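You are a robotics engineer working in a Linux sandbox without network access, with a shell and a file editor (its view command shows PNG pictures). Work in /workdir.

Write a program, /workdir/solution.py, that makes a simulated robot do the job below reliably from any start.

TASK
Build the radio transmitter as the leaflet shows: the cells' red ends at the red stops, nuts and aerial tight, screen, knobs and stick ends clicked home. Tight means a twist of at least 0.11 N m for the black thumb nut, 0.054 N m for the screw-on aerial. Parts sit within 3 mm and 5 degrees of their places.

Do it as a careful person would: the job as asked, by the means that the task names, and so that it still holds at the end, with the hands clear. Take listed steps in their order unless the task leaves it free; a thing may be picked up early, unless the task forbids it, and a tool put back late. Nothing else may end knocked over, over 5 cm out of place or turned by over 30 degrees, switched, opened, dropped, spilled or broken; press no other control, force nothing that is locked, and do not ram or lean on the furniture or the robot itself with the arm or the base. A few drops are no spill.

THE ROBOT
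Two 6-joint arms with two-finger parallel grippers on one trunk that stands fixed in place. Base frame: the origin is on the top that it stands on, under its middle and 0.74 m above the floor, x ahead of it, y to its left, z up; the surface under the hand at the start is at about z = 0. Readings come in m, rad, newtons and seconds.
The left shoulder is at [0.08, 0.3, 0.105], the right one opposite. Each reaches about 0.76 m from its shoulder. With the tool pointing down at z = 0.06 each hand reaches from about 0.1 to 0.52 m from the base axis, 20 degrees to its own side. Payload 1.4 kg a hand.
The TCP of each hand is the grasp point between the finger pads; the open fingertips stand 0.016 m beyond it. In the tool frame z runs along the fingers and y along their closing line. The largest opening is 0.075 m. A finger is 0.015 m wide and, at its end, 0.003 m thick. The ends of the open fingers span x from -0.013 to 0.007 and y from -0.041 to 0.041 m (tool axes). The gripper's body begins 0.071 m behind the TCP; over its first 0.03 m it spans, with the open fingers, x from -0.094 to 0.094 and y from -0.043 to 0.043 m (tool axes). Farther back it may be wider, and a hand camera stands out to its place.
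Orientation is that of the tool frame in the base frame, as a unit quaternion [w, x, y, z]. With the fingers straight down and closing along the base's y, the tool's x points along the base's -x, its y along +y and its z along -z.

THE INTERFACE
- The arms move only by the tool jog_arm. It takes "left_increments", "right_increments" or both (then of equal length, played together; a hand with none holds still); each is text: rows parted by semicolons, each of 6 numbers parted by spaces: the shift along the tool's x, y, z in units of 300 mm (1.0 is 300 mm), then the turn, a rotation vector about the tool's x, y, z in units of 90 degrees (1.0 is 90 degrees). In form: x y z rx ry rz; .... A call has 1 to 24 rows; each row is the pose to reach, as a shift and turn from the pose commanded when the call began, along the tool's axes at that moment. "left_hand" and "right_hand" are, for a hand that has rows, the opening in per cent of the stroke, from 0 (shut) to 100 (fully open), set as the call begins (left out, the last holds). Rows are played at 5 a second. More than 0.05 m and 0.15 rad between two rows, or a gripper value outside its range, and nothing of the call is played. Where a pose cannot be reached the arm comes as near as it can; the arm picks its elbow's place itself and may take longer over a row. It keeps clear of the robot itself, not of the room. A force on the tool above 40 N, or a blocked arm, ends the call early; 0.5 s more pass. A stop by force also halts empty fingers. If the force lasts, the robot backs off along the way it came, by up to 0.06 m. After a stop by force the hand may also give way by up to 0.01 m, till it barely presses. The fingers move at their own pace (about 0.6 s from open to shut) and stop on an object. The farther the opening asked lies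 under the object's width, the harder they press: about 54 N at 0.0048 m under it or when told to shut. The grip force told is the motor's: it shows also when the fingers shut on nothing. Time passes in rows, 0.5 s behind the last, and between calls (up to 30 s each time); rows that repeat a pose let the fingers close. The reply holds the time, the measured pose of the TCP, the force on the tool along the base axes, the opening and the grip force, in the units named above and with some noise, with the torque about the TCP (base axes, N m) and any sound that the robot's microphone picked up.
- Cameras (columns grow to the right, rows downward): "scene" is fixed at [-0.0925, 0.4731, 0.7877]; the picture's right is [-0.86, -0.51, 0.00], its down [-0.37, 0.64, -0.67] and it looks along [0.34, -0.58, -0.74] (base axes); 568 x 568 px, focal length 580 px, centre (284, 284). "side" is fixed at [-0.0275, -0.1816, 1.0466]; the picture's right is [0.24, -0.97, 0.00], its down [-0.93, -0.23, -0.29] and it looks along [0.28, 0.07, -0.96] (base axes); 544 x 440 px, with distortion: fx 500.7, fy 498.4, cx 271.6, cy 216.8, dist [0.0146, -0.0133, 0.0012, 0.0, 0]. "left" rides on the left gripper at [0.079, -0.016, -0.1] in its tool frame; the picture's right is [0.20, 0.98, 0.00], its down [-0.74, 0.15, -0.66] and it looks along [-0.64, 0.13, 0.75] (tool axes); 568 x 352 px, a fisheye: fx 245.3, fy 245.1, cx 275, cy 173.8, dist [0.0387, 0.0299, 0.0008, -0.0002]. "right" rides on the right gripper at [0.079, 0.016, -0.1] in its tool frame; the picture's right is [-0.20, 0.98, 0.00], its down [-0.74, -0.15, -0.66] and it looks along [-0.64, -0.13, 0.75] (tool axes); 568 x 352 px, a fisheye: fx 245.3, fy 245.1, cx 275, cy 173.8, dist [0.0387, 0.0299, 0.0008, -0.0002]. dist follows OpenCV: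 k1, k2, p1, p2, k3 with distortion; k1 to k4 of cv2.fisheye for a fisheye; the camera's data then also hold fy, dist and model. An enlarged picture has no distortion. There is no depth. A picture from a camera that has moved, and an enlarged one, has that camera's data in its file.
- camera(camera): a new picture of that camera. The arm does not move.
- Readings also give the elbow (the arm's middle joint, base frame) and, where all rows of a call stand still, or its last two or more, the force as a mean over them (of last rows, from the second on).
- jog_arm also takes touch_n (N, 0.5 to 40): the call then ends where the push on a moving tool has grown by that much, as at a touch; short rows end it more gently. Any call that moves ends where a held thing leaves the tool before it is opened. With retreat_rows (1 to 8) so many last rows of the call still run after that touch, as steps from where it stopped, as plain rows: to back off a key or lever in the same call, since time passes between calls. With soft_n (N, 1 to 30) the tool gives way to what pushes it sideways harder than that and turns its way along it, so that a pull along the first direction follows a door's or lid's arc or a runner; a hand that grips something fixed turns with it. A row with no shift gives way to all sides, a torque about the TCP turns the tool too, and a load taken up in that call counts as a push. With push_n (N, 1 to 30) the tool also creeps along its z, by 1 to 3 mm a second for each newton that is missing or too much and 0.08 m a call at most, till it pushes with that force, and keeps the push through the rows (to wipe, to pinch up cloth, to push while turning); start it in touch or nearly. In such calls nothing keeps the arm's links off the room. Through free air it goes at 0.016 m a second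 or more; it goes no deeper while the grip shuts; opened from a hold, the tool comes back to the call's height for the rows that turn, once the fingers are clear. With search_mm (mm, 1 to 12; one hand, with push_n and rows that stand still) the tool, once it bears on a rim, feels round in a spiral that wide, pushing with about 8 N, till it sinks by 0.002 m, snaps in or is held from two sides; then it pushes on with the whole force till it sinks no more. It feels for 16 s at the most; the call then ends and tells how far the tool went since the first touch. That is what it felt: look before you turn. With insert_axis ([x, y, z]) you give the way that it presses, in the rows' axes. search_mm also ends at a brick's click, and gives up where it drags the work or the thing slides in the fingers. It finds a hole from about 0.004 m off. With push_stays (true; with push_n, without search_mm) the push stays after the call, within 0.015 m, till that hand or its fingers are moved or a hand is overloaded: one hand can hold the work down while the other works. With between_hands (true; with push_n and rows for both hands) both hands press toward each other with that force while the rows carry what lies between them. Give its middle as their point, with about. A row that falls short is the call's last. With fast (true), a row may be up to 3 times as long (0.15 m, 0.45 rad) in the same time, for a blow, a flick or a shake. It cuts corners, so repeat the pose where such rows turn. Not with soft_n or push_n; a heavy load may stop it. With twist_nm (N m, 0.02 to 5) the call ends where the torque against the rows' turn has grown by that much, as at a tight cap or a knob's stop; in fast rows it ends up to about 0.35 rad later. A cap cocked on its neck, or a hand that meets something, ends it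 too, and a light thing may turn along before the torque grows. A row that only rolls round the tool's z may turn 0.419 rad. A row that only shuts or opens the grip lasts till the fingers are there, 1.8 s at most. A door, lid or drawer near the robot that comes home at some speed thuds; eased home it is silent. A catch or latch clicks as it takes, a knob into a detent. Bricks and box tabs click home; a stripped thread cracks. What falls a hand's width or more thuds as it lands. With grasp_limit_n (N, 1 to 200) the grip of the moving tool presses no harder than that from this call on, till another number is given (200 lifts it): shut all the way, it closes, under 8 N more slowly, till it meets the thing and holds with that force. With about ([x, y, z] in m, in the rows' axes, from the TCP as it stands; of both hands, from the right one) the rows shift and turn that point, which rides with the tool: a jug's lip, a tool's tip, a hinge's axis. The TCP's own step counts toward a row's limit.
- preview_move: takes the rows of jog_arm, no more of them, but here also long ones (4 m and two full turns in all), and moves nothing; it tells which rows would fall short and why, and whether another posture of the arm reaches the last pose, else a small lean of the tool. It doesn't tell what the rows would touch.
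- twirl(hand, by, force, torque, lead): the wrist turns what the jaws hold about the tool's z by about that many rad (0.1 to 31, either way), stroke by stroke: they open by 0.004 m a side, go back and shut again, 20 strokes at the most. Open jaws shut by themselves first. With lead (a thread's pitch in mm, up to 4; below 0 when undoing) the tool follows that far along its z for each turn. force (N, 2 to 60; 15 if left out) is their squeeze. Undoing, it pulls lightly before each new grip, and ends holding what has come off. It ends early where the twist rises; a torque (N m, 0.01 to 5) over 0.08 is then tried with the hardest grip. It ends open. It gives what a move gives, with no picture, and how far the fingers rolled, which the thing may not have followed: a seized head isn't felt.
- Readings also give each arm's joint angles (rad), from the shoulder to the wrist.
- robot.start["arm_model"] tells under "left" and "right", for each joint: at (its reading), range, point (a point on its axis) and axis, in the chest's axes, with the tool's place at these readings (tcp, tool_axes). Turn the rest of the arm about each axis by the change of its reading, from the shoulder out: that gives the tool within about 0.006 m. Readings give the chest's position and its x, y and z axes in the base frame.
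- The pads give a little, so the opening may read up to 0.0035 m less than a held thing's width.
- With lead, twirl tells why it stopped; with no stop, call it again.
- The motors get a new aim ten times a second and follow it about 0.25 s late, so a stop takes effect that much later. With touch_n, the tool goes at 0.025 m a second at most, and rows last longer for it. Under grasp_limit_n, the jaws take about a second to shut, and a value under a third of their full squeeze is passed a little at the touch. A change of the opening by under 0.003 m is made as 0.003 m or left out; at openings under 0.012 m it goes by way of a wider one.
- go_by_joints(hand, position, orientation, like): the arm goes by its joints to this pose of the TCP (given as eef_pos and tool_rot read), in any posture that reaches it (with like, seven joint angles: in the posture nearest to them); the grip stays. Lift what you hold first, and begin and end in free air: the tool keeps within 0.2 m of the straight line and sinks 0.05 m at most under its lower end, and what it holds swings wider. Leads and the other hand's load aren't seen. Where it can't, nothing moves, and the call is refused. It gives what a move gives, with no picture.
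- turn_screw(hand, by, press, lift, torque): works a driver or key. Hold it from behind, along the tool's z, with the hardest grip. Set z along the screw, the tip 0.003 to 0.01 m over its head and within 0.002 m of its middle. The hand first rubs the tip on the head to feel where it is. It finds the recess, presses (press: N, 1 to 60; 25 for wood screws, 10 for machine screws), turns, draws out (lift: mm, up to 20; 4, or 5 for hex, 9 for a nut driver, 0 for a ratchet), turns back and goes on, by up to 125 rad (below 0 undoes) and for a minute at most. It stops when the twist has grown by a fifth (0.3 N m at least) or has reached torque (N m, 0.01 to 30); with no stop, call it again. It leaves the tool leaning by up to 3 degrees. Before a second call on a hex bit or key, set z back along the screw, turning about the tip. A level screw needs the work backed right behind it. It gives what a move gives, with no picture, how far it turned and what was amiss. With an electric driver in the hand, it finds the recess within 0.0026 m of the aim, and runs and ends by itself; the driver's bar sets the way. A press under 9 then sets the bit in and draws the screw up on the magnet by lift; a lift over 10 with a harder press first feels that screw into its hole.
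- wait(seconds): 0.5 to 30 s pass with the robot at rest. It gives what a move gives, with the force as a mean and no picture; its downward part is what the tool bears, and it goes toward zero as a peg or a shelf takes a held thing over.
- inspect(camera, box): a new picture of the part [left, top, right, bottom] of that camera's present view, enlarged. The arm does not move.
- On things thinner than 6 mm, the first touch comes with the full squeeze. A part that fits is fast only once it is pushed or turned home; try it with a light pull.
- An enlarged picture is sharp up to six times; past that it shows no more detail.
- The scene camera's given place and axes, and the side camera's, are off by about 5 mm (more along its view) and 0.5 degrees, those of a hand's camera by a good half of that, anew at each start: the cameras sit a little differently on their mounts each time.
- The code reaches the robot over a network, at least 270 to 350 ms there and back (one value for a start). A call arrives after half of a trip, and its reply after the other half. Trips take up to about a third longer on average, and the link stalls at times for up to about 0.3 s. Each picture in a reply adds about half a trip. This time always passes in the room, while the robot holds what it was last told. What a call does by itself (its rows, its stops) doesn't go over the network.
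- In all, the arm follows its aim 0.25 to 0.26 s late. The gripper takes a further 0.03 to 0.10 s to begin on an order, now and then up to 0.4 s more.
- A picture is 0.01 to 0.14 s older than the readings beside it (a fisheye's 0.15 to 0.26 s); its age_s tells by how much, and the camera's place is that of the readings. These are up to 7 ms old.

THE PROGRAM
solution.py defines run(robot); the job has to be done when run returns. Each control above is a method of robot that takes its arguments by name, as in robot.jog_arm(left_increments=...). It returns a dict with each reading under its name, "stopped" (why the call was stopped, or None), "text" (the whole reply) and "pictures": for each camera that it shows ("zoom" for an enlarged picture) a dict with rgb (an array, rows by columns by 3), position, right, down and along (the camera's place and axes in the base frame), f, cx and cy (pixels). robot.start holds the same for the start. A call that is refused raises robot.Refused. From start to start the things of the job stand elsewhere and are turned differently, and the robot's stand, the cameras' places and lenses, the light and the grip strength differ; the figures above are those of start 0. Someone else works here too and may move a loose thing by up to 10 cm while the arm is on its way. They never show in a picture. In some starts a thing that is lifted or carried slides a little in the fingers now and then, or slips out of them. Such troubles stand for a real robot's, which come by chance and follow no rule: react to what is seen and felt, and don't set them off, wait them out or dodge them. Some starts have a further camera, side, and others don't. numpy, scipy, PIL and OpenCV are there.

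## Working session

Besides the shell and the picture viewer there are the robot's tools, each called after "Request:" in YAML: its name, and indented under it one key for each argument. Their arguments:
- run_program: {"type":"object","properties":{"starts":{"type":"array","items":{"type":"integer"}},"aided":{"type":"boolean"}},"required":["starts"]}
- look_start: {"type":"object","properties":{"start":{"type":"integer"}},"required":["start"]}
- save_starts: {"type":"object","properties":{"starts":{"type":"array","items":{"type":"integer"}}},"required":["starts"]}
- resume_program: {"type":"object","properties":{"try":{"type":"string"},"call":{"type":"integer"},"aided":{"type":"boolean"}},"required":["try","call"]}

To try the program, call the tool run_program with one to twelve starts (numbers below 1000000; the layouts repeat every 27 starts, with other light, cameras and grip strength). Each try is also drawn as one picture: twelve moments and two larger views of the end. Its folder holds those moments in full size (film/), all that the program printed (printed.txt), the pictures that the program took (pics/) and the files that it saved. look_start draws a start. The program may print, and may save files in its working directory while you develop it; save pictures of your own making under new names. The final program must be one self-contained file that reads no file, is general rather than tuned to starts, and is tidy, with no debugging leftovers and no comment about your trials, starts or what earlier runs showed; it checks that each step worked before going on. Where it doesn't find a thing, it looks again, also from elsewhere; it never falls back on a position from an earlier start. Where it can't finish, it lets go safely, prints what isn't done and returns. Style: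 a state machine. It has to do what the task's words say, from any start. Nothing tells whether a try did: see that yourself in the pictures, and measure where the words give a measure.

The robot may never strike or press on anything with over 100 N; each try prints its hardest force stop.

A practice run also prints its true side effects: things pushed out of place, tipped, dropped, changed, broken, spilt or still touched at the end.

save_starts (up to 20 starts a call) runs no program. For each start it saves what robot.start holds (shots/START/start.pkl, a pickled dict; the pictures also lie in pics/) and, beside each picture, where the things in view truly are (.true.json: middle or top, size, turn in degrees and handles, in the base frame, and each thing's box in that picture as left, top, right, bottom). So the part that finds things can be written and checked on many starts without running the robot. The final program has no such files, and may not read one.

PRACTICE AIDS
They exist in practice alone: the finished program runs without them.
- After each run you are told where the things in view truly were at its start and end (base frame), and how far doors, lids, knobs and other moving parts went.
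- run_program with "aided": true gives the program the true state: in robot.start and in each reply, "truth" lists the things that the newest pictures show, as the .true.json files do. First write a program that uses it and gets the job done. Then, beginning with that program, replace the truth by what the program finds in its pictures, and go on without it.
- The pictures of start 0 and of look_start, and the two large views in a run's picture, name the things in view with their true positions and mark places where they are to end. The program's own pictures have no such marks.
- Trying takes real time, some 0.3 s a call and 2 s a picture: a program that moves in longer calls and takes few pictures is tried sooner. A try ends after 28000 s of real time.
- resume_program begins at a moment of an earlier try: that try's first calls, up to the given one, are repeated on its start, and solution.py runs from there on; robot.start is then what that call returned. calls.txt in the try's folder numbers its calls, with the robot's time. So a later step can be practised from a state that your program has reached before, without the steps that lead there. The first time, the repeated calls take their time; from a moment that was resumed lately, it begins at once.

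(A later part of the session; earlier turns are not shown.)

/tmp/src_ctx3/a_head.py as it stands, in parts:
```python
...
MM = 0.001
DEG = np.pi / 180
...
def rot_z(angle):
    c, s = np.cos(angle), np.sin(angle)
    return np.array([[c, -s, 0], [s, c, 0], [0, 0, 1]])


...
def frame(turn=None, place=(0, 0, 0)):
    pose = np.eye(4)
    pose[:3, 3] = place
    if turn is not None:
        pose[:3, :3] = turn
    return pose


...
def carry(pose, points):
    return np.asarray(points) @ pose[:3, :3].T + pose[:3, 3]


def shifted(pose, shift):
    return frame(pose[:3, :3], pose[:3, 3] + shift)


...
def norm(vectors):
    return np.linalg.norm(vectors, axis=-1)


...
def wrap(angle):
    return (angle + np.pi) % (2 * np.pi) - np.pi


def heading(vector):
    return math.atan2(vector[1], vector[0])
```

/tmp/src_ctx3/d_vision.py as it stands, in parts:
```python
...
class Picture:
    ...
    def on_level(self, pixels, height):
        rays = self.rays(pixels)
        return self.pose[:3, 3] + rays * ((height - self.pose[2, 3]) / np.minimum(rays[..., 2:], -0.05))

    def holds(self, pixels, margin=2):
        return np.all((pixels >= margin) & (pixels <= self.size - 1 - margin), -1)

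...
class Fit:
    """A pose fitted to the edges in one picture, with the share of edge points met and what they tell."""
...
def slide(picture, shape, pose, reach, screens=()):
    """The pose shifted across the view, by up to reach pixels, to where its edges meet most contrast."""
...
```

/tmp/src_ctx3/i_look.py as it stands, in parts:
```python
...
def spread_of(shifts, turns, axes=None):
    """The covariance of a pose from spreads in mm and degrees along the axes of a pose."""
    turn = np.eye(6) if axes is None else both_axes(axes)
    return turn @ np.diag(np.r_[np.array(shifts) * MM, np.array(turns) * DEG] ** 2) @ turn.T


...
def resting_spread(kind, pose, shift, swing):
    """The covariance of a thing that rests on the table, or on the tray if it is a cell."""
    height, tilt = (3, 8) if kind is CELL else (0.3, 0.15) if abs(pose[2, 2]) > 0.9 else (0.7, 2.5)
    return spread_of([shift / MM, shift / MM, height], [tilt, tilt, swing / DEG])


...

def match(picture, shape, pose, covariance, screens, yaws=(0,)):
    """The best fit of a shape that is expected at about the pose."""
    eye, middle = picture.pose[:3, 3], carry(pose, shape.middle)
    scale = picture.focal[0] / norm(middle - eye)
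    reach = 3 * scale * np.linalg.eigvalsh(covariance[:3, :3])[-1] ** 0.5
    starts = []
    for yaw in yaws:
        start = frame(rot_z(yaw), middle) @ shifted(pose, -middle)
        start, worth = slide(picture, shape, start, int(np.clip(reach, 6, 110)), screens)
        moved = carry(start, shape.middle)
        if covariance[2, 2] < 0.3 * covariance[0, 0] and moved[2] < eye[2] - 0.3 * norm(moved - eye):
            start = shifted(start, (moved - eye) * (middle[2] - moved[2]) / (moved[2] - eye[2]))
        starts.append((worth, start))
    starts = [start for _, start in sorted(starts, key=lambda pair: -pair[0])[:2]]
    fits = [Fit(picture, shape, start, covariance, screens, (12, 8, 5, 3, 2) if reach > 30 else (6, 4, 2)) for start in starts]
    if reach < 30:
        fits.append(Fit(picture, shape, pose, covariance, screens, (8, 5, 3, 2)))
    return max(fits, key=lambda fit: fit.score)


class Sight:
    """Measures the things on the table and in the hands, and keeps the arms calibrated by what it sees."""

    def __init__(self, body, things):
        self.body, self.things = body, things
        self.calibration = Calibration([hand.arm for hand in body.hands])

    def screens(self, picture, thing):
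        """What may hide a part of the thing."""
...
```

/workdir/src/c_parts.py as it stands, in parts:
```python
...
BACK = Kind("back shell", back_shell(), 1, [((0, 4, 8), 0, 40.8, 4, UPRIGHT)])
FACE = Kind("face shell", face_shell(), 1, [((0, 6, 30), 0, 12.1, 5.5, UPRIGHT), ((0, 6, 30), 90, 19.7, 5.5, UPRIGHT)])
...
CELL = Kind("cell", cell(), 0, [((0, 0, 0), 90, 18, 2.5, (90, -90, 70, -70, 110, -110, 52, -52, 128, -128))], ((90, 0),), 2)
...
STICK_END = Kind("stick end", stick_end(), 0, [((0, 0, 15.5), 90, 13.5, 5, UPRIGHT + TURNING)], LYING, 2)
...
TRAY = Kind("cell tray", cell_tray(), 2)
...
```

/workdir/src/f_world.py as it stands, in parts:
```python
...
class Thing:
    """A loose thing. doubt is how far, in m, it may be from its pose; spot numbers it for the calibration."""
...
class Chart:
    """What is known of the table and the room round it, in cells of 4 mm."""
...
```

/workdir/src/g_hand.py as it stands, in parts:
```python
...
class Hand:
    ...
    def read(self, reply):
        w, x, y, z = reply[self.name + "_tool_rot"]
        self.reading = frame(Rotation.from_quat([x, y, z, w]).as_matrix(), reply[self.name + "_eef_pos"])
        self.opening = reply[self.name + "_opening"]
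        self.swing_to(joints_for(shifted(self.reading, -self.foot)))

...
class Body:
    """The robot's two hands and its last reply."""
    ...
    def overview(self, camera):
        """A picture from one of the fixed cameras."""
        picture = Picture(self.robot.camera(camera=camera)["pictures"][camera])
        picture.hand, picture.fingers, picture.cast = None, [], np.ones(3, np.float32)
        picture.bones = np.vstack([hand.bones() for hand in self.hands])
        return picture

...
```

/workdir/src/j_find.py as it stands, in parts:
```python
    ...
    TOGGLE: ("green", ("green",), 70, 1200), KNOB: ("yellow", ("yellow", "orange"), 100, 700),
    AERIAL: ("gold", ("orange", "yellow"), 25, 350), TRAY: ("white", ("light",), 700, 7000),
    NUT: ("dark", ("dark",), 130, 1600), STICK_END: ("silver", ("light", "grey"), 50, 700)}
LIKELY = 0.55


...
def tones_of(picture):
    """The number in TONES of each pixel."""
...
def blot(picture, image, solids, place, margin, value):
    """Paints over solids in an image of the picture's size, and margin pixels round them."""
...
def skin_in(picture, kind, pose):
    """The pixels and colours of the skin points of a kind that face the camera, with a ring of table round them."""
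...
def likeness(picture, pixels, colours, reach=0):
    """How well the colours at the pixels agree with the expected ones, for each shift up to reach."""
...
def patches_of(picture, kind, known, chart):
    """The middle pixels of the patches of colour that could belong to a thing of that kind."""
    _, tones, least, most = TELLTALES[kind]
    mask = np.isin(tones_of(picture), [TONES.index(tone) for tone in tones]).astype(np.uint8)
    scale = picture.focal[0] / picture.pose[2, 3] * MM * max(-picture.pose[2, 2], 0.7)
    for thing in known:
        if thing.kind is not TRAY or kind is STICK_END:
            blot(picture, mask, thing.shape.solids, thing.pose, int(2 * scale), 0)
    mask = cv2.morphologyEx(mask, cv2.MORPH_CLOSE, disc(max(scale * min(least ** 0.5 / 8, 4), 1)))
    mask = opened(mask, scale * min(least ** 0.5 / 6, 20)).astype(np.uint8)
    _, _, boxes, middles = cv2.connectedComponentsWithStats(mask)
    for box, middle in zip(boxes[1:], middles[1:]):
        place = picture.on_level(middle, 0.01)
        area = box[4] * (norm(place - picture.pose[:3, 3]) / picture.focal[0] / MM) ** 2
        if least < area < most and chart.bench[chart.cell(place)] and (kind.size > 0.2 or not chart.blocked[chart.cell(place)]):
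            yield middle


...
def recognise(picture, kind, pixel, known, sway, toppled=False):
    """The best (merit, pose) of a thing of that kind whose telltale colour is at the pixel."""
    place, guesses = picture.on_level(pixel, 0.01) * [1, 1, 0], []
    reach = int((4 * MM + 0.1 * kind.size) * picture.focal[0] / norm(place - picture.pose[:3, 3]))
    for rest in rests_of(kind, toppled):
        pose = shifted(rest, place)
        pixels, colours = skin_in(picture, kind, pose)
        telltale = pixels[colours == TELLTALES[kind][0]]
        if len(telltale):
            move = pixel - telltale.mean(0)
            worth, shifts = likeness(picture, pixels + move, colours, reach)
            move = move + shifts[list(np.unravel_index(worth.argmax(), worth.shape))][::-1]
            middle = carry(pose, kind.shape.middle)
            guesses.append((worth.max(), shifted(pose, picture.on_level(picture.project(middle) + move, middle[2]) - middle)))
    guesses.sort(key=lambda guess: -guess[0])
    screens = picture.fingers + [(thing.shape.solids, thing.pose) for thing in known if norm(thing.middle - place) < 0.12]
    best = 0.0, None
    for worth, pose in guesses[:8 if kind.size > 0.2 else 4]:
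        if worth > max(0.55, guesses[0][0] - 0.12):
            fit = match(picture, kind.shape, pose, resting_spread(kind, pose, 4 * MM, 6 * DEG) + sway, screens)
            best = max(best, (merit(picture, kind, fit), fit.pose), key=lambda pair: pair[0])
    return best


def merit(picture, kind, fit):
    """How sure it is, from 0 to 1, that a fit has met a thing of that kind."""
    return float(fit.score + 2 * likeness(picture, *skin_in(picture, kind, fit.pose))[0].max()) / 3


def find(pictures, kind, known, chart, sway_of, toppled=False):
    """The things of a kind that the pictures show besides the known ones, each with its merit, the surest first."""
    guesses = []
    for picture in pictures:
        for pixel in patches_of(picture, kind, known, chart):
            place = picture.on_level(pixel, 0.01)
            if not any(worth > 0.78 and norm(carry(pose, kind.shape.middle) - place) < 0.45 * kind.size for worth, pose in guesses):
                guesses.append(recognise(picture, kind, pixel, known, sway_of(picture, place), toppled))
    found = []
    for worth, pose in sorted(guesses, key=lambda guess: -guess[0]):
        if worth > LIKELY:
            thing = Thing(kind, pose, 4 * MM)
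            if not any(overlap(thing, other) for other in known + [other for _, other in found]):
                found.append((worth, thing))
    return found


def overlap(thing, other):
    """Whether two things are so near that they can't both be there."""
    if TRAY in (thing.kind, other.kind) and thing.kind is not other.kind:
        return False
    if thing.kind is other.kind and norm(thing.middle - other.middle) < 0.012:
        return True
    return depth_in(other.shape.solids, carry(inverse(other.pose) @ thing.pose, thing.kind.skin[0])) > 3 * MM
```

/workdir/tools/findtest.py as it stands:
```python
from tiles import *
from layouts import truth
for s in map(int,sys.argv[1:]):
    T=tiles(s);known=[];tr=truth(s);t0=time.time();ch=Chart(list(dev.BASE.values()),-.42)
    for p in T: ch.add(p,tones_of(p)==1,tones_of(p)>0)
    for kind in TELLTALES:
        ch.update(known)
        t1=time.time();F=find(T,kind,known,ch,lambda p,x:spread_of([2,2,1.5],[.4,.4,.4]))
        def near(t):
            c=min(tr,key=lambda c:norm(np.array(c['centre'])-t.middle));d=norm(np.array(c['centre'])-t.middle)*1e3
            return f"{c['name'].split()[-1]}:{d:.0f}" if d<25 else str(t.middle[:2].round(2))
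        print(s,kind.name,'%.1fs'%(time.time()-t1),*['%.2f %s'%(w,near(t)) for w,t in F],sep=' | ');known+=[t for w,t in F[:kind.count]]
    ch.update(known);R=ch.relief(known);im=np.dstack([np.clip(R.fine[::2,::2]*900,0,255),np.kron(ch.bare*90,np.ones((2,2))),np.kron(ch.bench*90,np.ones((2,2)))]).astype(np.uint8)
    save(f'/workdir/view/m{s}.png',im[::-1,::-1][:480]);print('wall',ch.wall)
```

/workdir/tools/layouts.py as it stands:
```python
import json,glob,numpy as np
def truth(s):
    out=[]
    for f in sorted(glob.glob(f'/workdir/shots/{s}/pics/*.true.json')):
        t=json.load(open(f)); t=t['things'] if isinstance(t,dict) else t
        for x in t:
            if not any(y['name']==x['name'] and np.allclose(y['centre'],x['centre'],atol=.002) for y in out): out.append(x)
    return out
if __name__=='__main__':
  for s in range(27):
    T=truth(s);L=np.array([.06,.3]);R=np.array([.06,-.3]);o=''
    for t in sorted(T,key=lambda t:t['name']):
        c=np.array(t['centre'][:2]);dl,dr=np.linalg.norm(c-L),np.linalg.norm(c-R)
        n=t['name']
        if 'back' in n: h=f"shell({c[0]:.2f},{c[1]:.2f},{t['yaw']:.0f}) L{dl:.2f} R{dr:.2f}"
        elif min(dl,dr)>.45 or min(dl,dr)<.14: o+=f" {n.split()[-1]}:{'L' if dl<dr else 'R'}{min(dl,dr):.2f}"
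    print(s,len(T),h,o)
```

View /workdir/view/a.png

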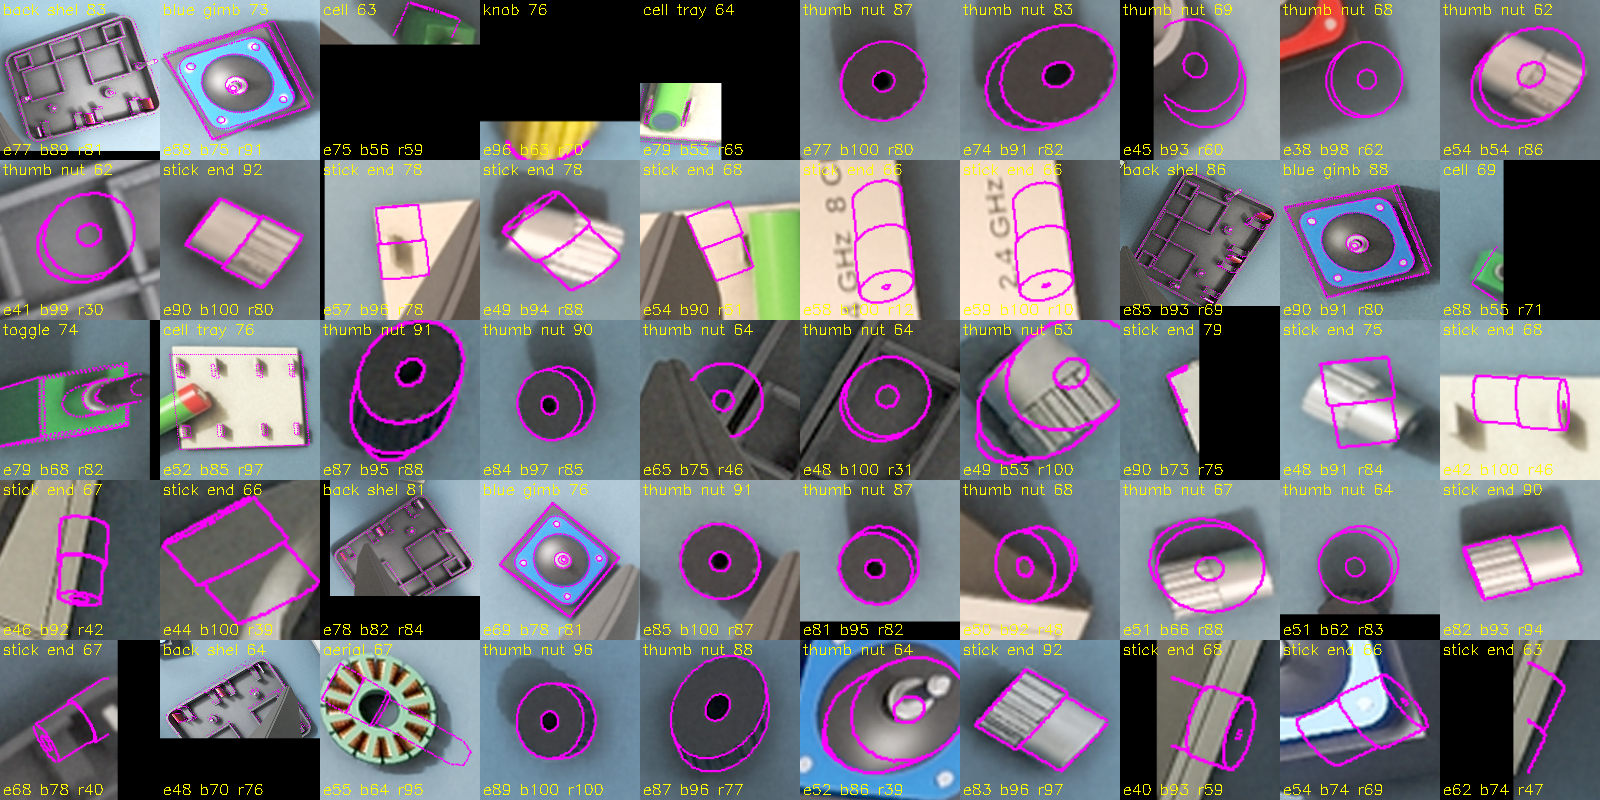

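```bash
cd /workdir; cat > tools/ed.py <<'E'
def sub(f,a,b,n=1):
    f='/workdir/src/'+f;s=open(f).read(); assert s.count(a)>=1,(f,a); open(f,'w').write(s.replace(a,b) if n==0 else s.replace(a,b,n))
def cut(f,a,b,new):
    """replace from marker a up to (not including) marker b; b None = end"""
    f='/workdir/src/'+f;s=open(f).read();i=s.index(a);j=len(s) if b is None else s.index(b,i+1);open(f,'w').write(s[:i]+new+s[j:])
E
PYTHONPATH=tools python - <<'E'
from ed import *
cut('i_look.py','def match(','class Sight','''def swung(pose, point, angle):
    """The pose turned about the upright through a point of its own."""
    pivot = carry(pose, point)
    return frame(rot_z(angle), pivot) @ shifted(pose, -pivot)


def matches(picture, shape, poses, covariance, screens, keep=2):
    """The fits of a shape from the most promising of the poses, where it is expected to be about at the first."""
    eye = picture.pose[:3, 3]
    reach = 3 * picture.focal[0] / norm(carry(poses[0], shape.middle) - eye) * np.linalg.eigvalsh(covariance[:3, :3])[-1] ** 0.5
    starts = []
    for pose in poses:
        start, worth = slide(picture, shape, pose, int(np.clip(reach, 6, 110)), screens)
        middle, moved = carry(pose, shape.middle), carry(start, shape.middle)
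        if covariance[2, 2] < 0.3 * covariance[0, 0] and moved[2] < eye[2] - 0.3 * norm(moved - eye):
            start = shifted(start, (moved - eye) * (middle[2] - moved[2]) / (moved[2] - eye[2]))
        starts.append((worth, start))
    starts = [start for _, start in sorted(starts, key=lambda pair: -pair[0])[:keep]]
    fits = [Fit(picture, shape, start, covariance, screens, (12, 8, 5, 3, 2) if reach > 30 else (6, 4, 2)) for start in starts]
    return fits + [Fit(picture, shape, poses[0], covariance, screens, (8, 5, 3, 2))] if reach < 30 else fits


def match(*arguments):
    return max(matches(*arguments), key=lambda fit: fit.score)


''')
cut('j_find.py','    guesses.sort(key','def overlap','''    guesses.sort(key=lambda guess: -guess[0])
    poses = [pose for worth, pose in guesses[:8 if kind.size > 0.2 else 18] if worth > max(0.55, guesses[0][0] - 0.12)]
    if not poses:
        return 0.0, None
    screens = picture.fingers + [(thing.shape.solids, thing.pose) for thing in known if norm(thing.middle - place) < 0.12]
    fits = matches(picture, kind.shape, poses, resting_spread(kind, poses[0], 4 * MM, 6 * DEG) + sway, screens, 4)
    return max(((merit(picture, kind, fit), fit.pose) for fit in fits), key=lambda pair: pair[0])


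def merit(picture, kind, fit):
    """How sure it is, from 0 to 1, that a fit has met a thing of that kind."""
    pixels, colours = skin_in(picture, kind, fit.pose)
    u, v = np.clip(np.rint(pixels), 0, picture.size - 1).astype(int).T
    shown = picture.holds(pixels) & (tones_of(picture)[v, u] > 0)
    if shown.sum() < 10:
        return 0.0
    colouring = likeness(picture, pixels[shown], colours[shown])[0].max()
    return float(fit.score ** 0.6 * colouring ** 0.4 * min(shown.mean() / 0.7, 1) ** 0.5)


def find(pictures, kind, known, chart, sway_of, least, toppled=False):
    """The things of a kind that the pictures show besides the known ones, each with its merit, the surest first."""
    guesses = []
    for picture in pictures:
        for pixel in patches_of(picture, kind, known, chart):
            place = picture.on_level(pixel, 0.01)
            if not any(worth > 0.8 and norm(carry(pose, kind.shape.middle) - place) < 0.45 * kind.size for worth, pose in guesses):
                guesses.append(recognise(picture, kind, pixel, known, sway_of(picture, place), toppled))
    found = []
    for worth, pose in sorted(guesses, key=lambda guess: -guess[0]):
        if worth > least:
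            thing = Thing(kind, pose, 4 * MM)
            if not any(overlap(thing, other) for other in known + [other for _, other in found]):
                found.append((worth, thing))
    return found


''')
sub('j_find.py','LIKELY = 0.55\n','')
sub('j_find.py','TRAY: ("white", ("light",), 700, 7000)','TRAY: ("white", ("light",), 1500, 9000)')
sub('j_find.py','''        if thing.kind is not TRAY or kind is STICK_END:
            blot(picture, mask, thing.shape.solids, thing.pose, int(2 * scale), 0)
''','''        if TRAY not in (kind, thing.kind) or CELL not in (kind, thing.kind):
            blot(picture, mask, thing.shape.solids, thing.pose, int(2 * scale), 0)
        elif kind is TRAY:
            blot(picture, mask, thing.shape.solids, thing.pose, 0, 1)
''')
sub('../tools/findtest.py',"[.4,.4,.4]))","[.4,.4,.4]),.6)")
E
cat > tools/fixedtest.py <<'E'
from lib import *
from layouts import truth
class R: pass
for s in map(int,sys.argv[1:]):
    r=R();r.start=pickle.load(open(f'/workdir/shots/{s}/start.pkl','rb'));r.camera=lambda camera:r.start;b=Body(r);ch=Chart([h.foot for h in b.hands],-.42);tr=truth(s);o=f'{s}'
    for c in ('scene','side'):
        if c not in r.start['pictures']: continue
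        p=b.overview(c);t0=time.time()
        for k,n in((BACK,'back'),(FACE,'face')):
            t=[t for t in tr if n in t['name']][0]
            o+=f' | {c} {n}'+''.join(' %.2f:%.0f/%.0f'%(w,norm(x.middle-t['centre'])*1e3,wrap(heading(x.pose[:3,0])-t['yaw']*DEG)/DEG) for w,x in find([p],k,[],ch,lambda p,x:spread_of([8,8,8],[.5]*3),.45))
    print(o,flush=True)
E
cd tools; export OMP_NUM_THREADS=1 OPENBLAS_NUM_THREADS=1; (python findtest.py 0 3 > /tmp/a.txt & python findtest.py 8 13 > /tmp/b.txt; wait); cat /tmp/a.txt /tmp/b.txt | cut -c1-120; time (python fixedtest.py $(seq 0 13) > /tmp/a.txt & python fixedtest.py $(seq 14 26) > /tmp/b.txt; wait); cat /tmp/a.txt /tmp/b.txt
```

```text
0 | back shell | 3.3s | 0.80 shell:5
0 | face shell | 1.5s | 0.84 shell:7
0 | board | 1.4s | 0.83 board:9
0 | red gimbal | 0.4s | 0.81 gimbal:5
0 | blue gimbal | 2.5s | 0.83 gimbal:5
0 | module | 0.7s | 0.82 module:13
0 | cell | 0.3s | 0.90 cell:5
0 | screen | 0.7s | 0.87 screen:5
0 | toggle | 0.4s | 0.84 unit:11 | 0.79 unit:9
0 | knob | 0.3s | 0.83 knob:11
0 | aerial | 0.5s | 0.92 [ 0.39 -0.37]
0 | cell tray | 0.4s | 0.63 [ 0.27 -0.18]
0 | thumb nut | 0.7s | 0.82 nut:9 | 0.79 nut:11
0 | stick end | 2.4s | 0.91 end:13 | 0.77 end:10 | 0.63 [0.46 0.07]
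wall -0.634
3 | back shell | 3.0s | 0.88 shell:8
3 | face shell | 0.5s | 0.88 shell:11
3 | board | 1.4s | 0.83 board:12
3 | red gimbal | 0.5s
3 | blue gimbal | 2.5s | 0.89 gimbal:11
3 | module | 0.9s | 0.81 module:5
3 | cell | 0.5s | 0.94 cell:5 | 0.85 cell:4 | 0.61 [ 0.38 -0.17]
3 | screen | 0.6s | 0.81 screen:7
3 | toggle | 0.3s | 0.81 unit:7 | 0.78 unit:3
3 | knob | 0.3s | 0.83 knob:8 | 0.81 [ 0.48 -0.02]
3 | aerial | 0.2s | 0.89 [ 0.44 -0.25]
3 | cell tray | 0.4s | 0.64 [ 0.22 -0.09]
3 | thumb nut | 0.6s | 0.89 nut:6 | 0.87 nut:8 | 0.60 [0.28 0.1 ]
3 | stick end | 2.0s | 0.77 end:4 | 0.65 [0.54 0.25]
wall -0.526
8 | back shell | 2.8s | 0.84 shell:4
8 | face shell | 0.6s | 0.87 shell:5
8 | board | 1.5s | 0.81 board:6
8 | red gimbal | 1.0s | 0.77 gimbal:5
8 | blue gimbal | 2.6s | 0.76 gimbal:6
8 | module | 0.7s | 0.84 module:3
8 | cell | 0.3s | 0.82 cell:4 | 0.81 cell:3
8 | screen | 0.8s | 0.77 screen:4
8 | toggle | 0.2s | 0.82 unit:3 | 0.80 unit:2
8 | knob | 0.3s | 0.81 knob:1 | 0.80 [0.47 0.01]
8 | aerial | 0.5s | 0.80 [ 0.46 -0.08]
8 | cell tray | 0.7s | 0.62 [ 0.26 -0.  ]
8 | thumb nut | 1.1s | 0.90 nut:2 | 0.84 nut:4
8 | stick end | 2.0s | 0.87 end:3 | 0.64 [0.22 0.06]
wall -0.42199999999999993
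13 | back shell | 3.1s
13 | face shell | 1.1s | 0.92 shell:8
13 | board | 1.4s | 0.80 board:8
13 | red gimbal | 0.8s | 0.82 gimbal:9
13 | blue gimbal | 1.7s | 0.73 gimbal:8
13 | module | 0.4s | 0.88 module:6
13 | cell | 0.4s | 0.92 cell:6 | 0.90 cell:4
13 | screen | 2.1s | 0.84 screen:6
13 | toggle | 0.2s | 0.87 unit:6 | 0.83 unit:4
13 | knob | 0.2s | 0.85 knob:5 | 0.83 [ 0.36 -0.38]
13 | aerial | 1.2s | 0.93 [ 0.43 -0.59] | 0.61 [0.26 0.53]
13 | cell tray | 0.2s
13 | thumb nut | 0.5s | 0.94 nut:5 | 0.88 nut:4
13 | stick end | 1.0s | 0.91 end:3 | 0.61 [ 0.54 -0.42]
wall -0.8140000000000001
0 | scene back 0.82:8/0 | scene face | side back 0.78:6/-0 | side face 0.87:4/-0
1 | scene back 0.75:8/-3 | scene face 0.88:8/0 | side back | side face
2 | scene back 0.84:20/0 | scene face | side back 0.78:6/0 | side face 0.83:8/-1
3 | scene back | scene face 0.47:31/-91 | side back 0.72:1/5 0.46:262/-146 | side face 0.55:13/92
4 | scene back 0.82:11/1 | scene face 0.87:12/0 | side back 0.78:3/1 | side face 0.79:5/-1
5 | scene back 0.79:6/0 0.49:201/-94 | scene face 0.86:7/-0 | side back 0.80:2/-1 | side face
6 | scene back 0.80:20/0 | scene face | side back 0.73:8/-7 0.49:225/-82 | side face 0.85:9/-0
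7 | scene back 0.83:10/-0 | scene face | side back 0.81:6/0 | side face 0.91:8/-0
8 | scene back | scene face | side back 0.60:3/14 | side face
9 | scene back | scene face 0.84:16/0 | side back 0.78:5/1 | side face
10 | scene back 0.79:5/-1 | scene face | side back 0.79:3/0 | side face 0.62:3/0
11 | scene back 0.84:7/1 | scene face | side back 0.79:12/-1 0.51:247/80 | side face 0.84:11/-0
12 | scene back 0.70:5/5 | scene face | side back | side face
13 | scene back | scene face | side back 0.57:40/-157 | side face
14 | scene back 0.80:6/-1 | scene face 0.90:7/-0 0.47:370/-34 | side back 0.79:4/-1 | side face 0.50:7/-9
15 | scene back 0.63:16/-8 0.52:298/161 | scene face 0.60:304/-70 | side back 0.56:7/1 | side face 0.80:9/0
16 | scene back 0.80:11/-0 | scene face 0.90:10/-0 | side back 0.77:6/2 | side face
17 | scene back 0.72:7/-1 | scene face | side back 0.67:6/5 0.47:211/43 | side face 0.90:5/0
18 | scene back 0.79:7/0 | scene face 0.63:9/-1 | side back 0.79:8/-2 0.45:272/-16 | side face 0.90:5/-1
19 | scene back 0.81:8/1 | scene face 0.88:12/0 | side back 0.71:8/-5 | side face 0.70:6/1 0.58:339/-6
20 | scene back 0.84:10/0 | scene face 0.92:9/-0 | side back 0.67:9/-8 | side face 0.86:3/-0
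21 | scene back 0.77:2/-0 | scene face | side back 0.79:9/0 0.46:279/165 | side face 0.89:6/-0 0.60:274/-110
22 | scene back 0.84:9/-0 | scene face | side back 0.76:8/1 0.45:338/135 | side face 0.84:9/-0
23 | scene back 0.83:10/-0 | scene face | side back 0.82:2/-1 0.48:298/-109 | side face 0.86:2/-0
24 | scene back 0.83:4/1 | scene face 0.89:8/-0 | side back 0.81:8/1 | side face 0.83:6/0
25 | scene back 0.80:8/-1 | scene face 0.47:901/-139 | side back 0.56:22/-87 | side face 0.84:7/-0
26 | scene back | scene face 0.88:14/0 | side back 0.79:6/1 | side face 0.52:14/102
real	0m32.314s
user	1m1.233s
sys	0m0.335s
```

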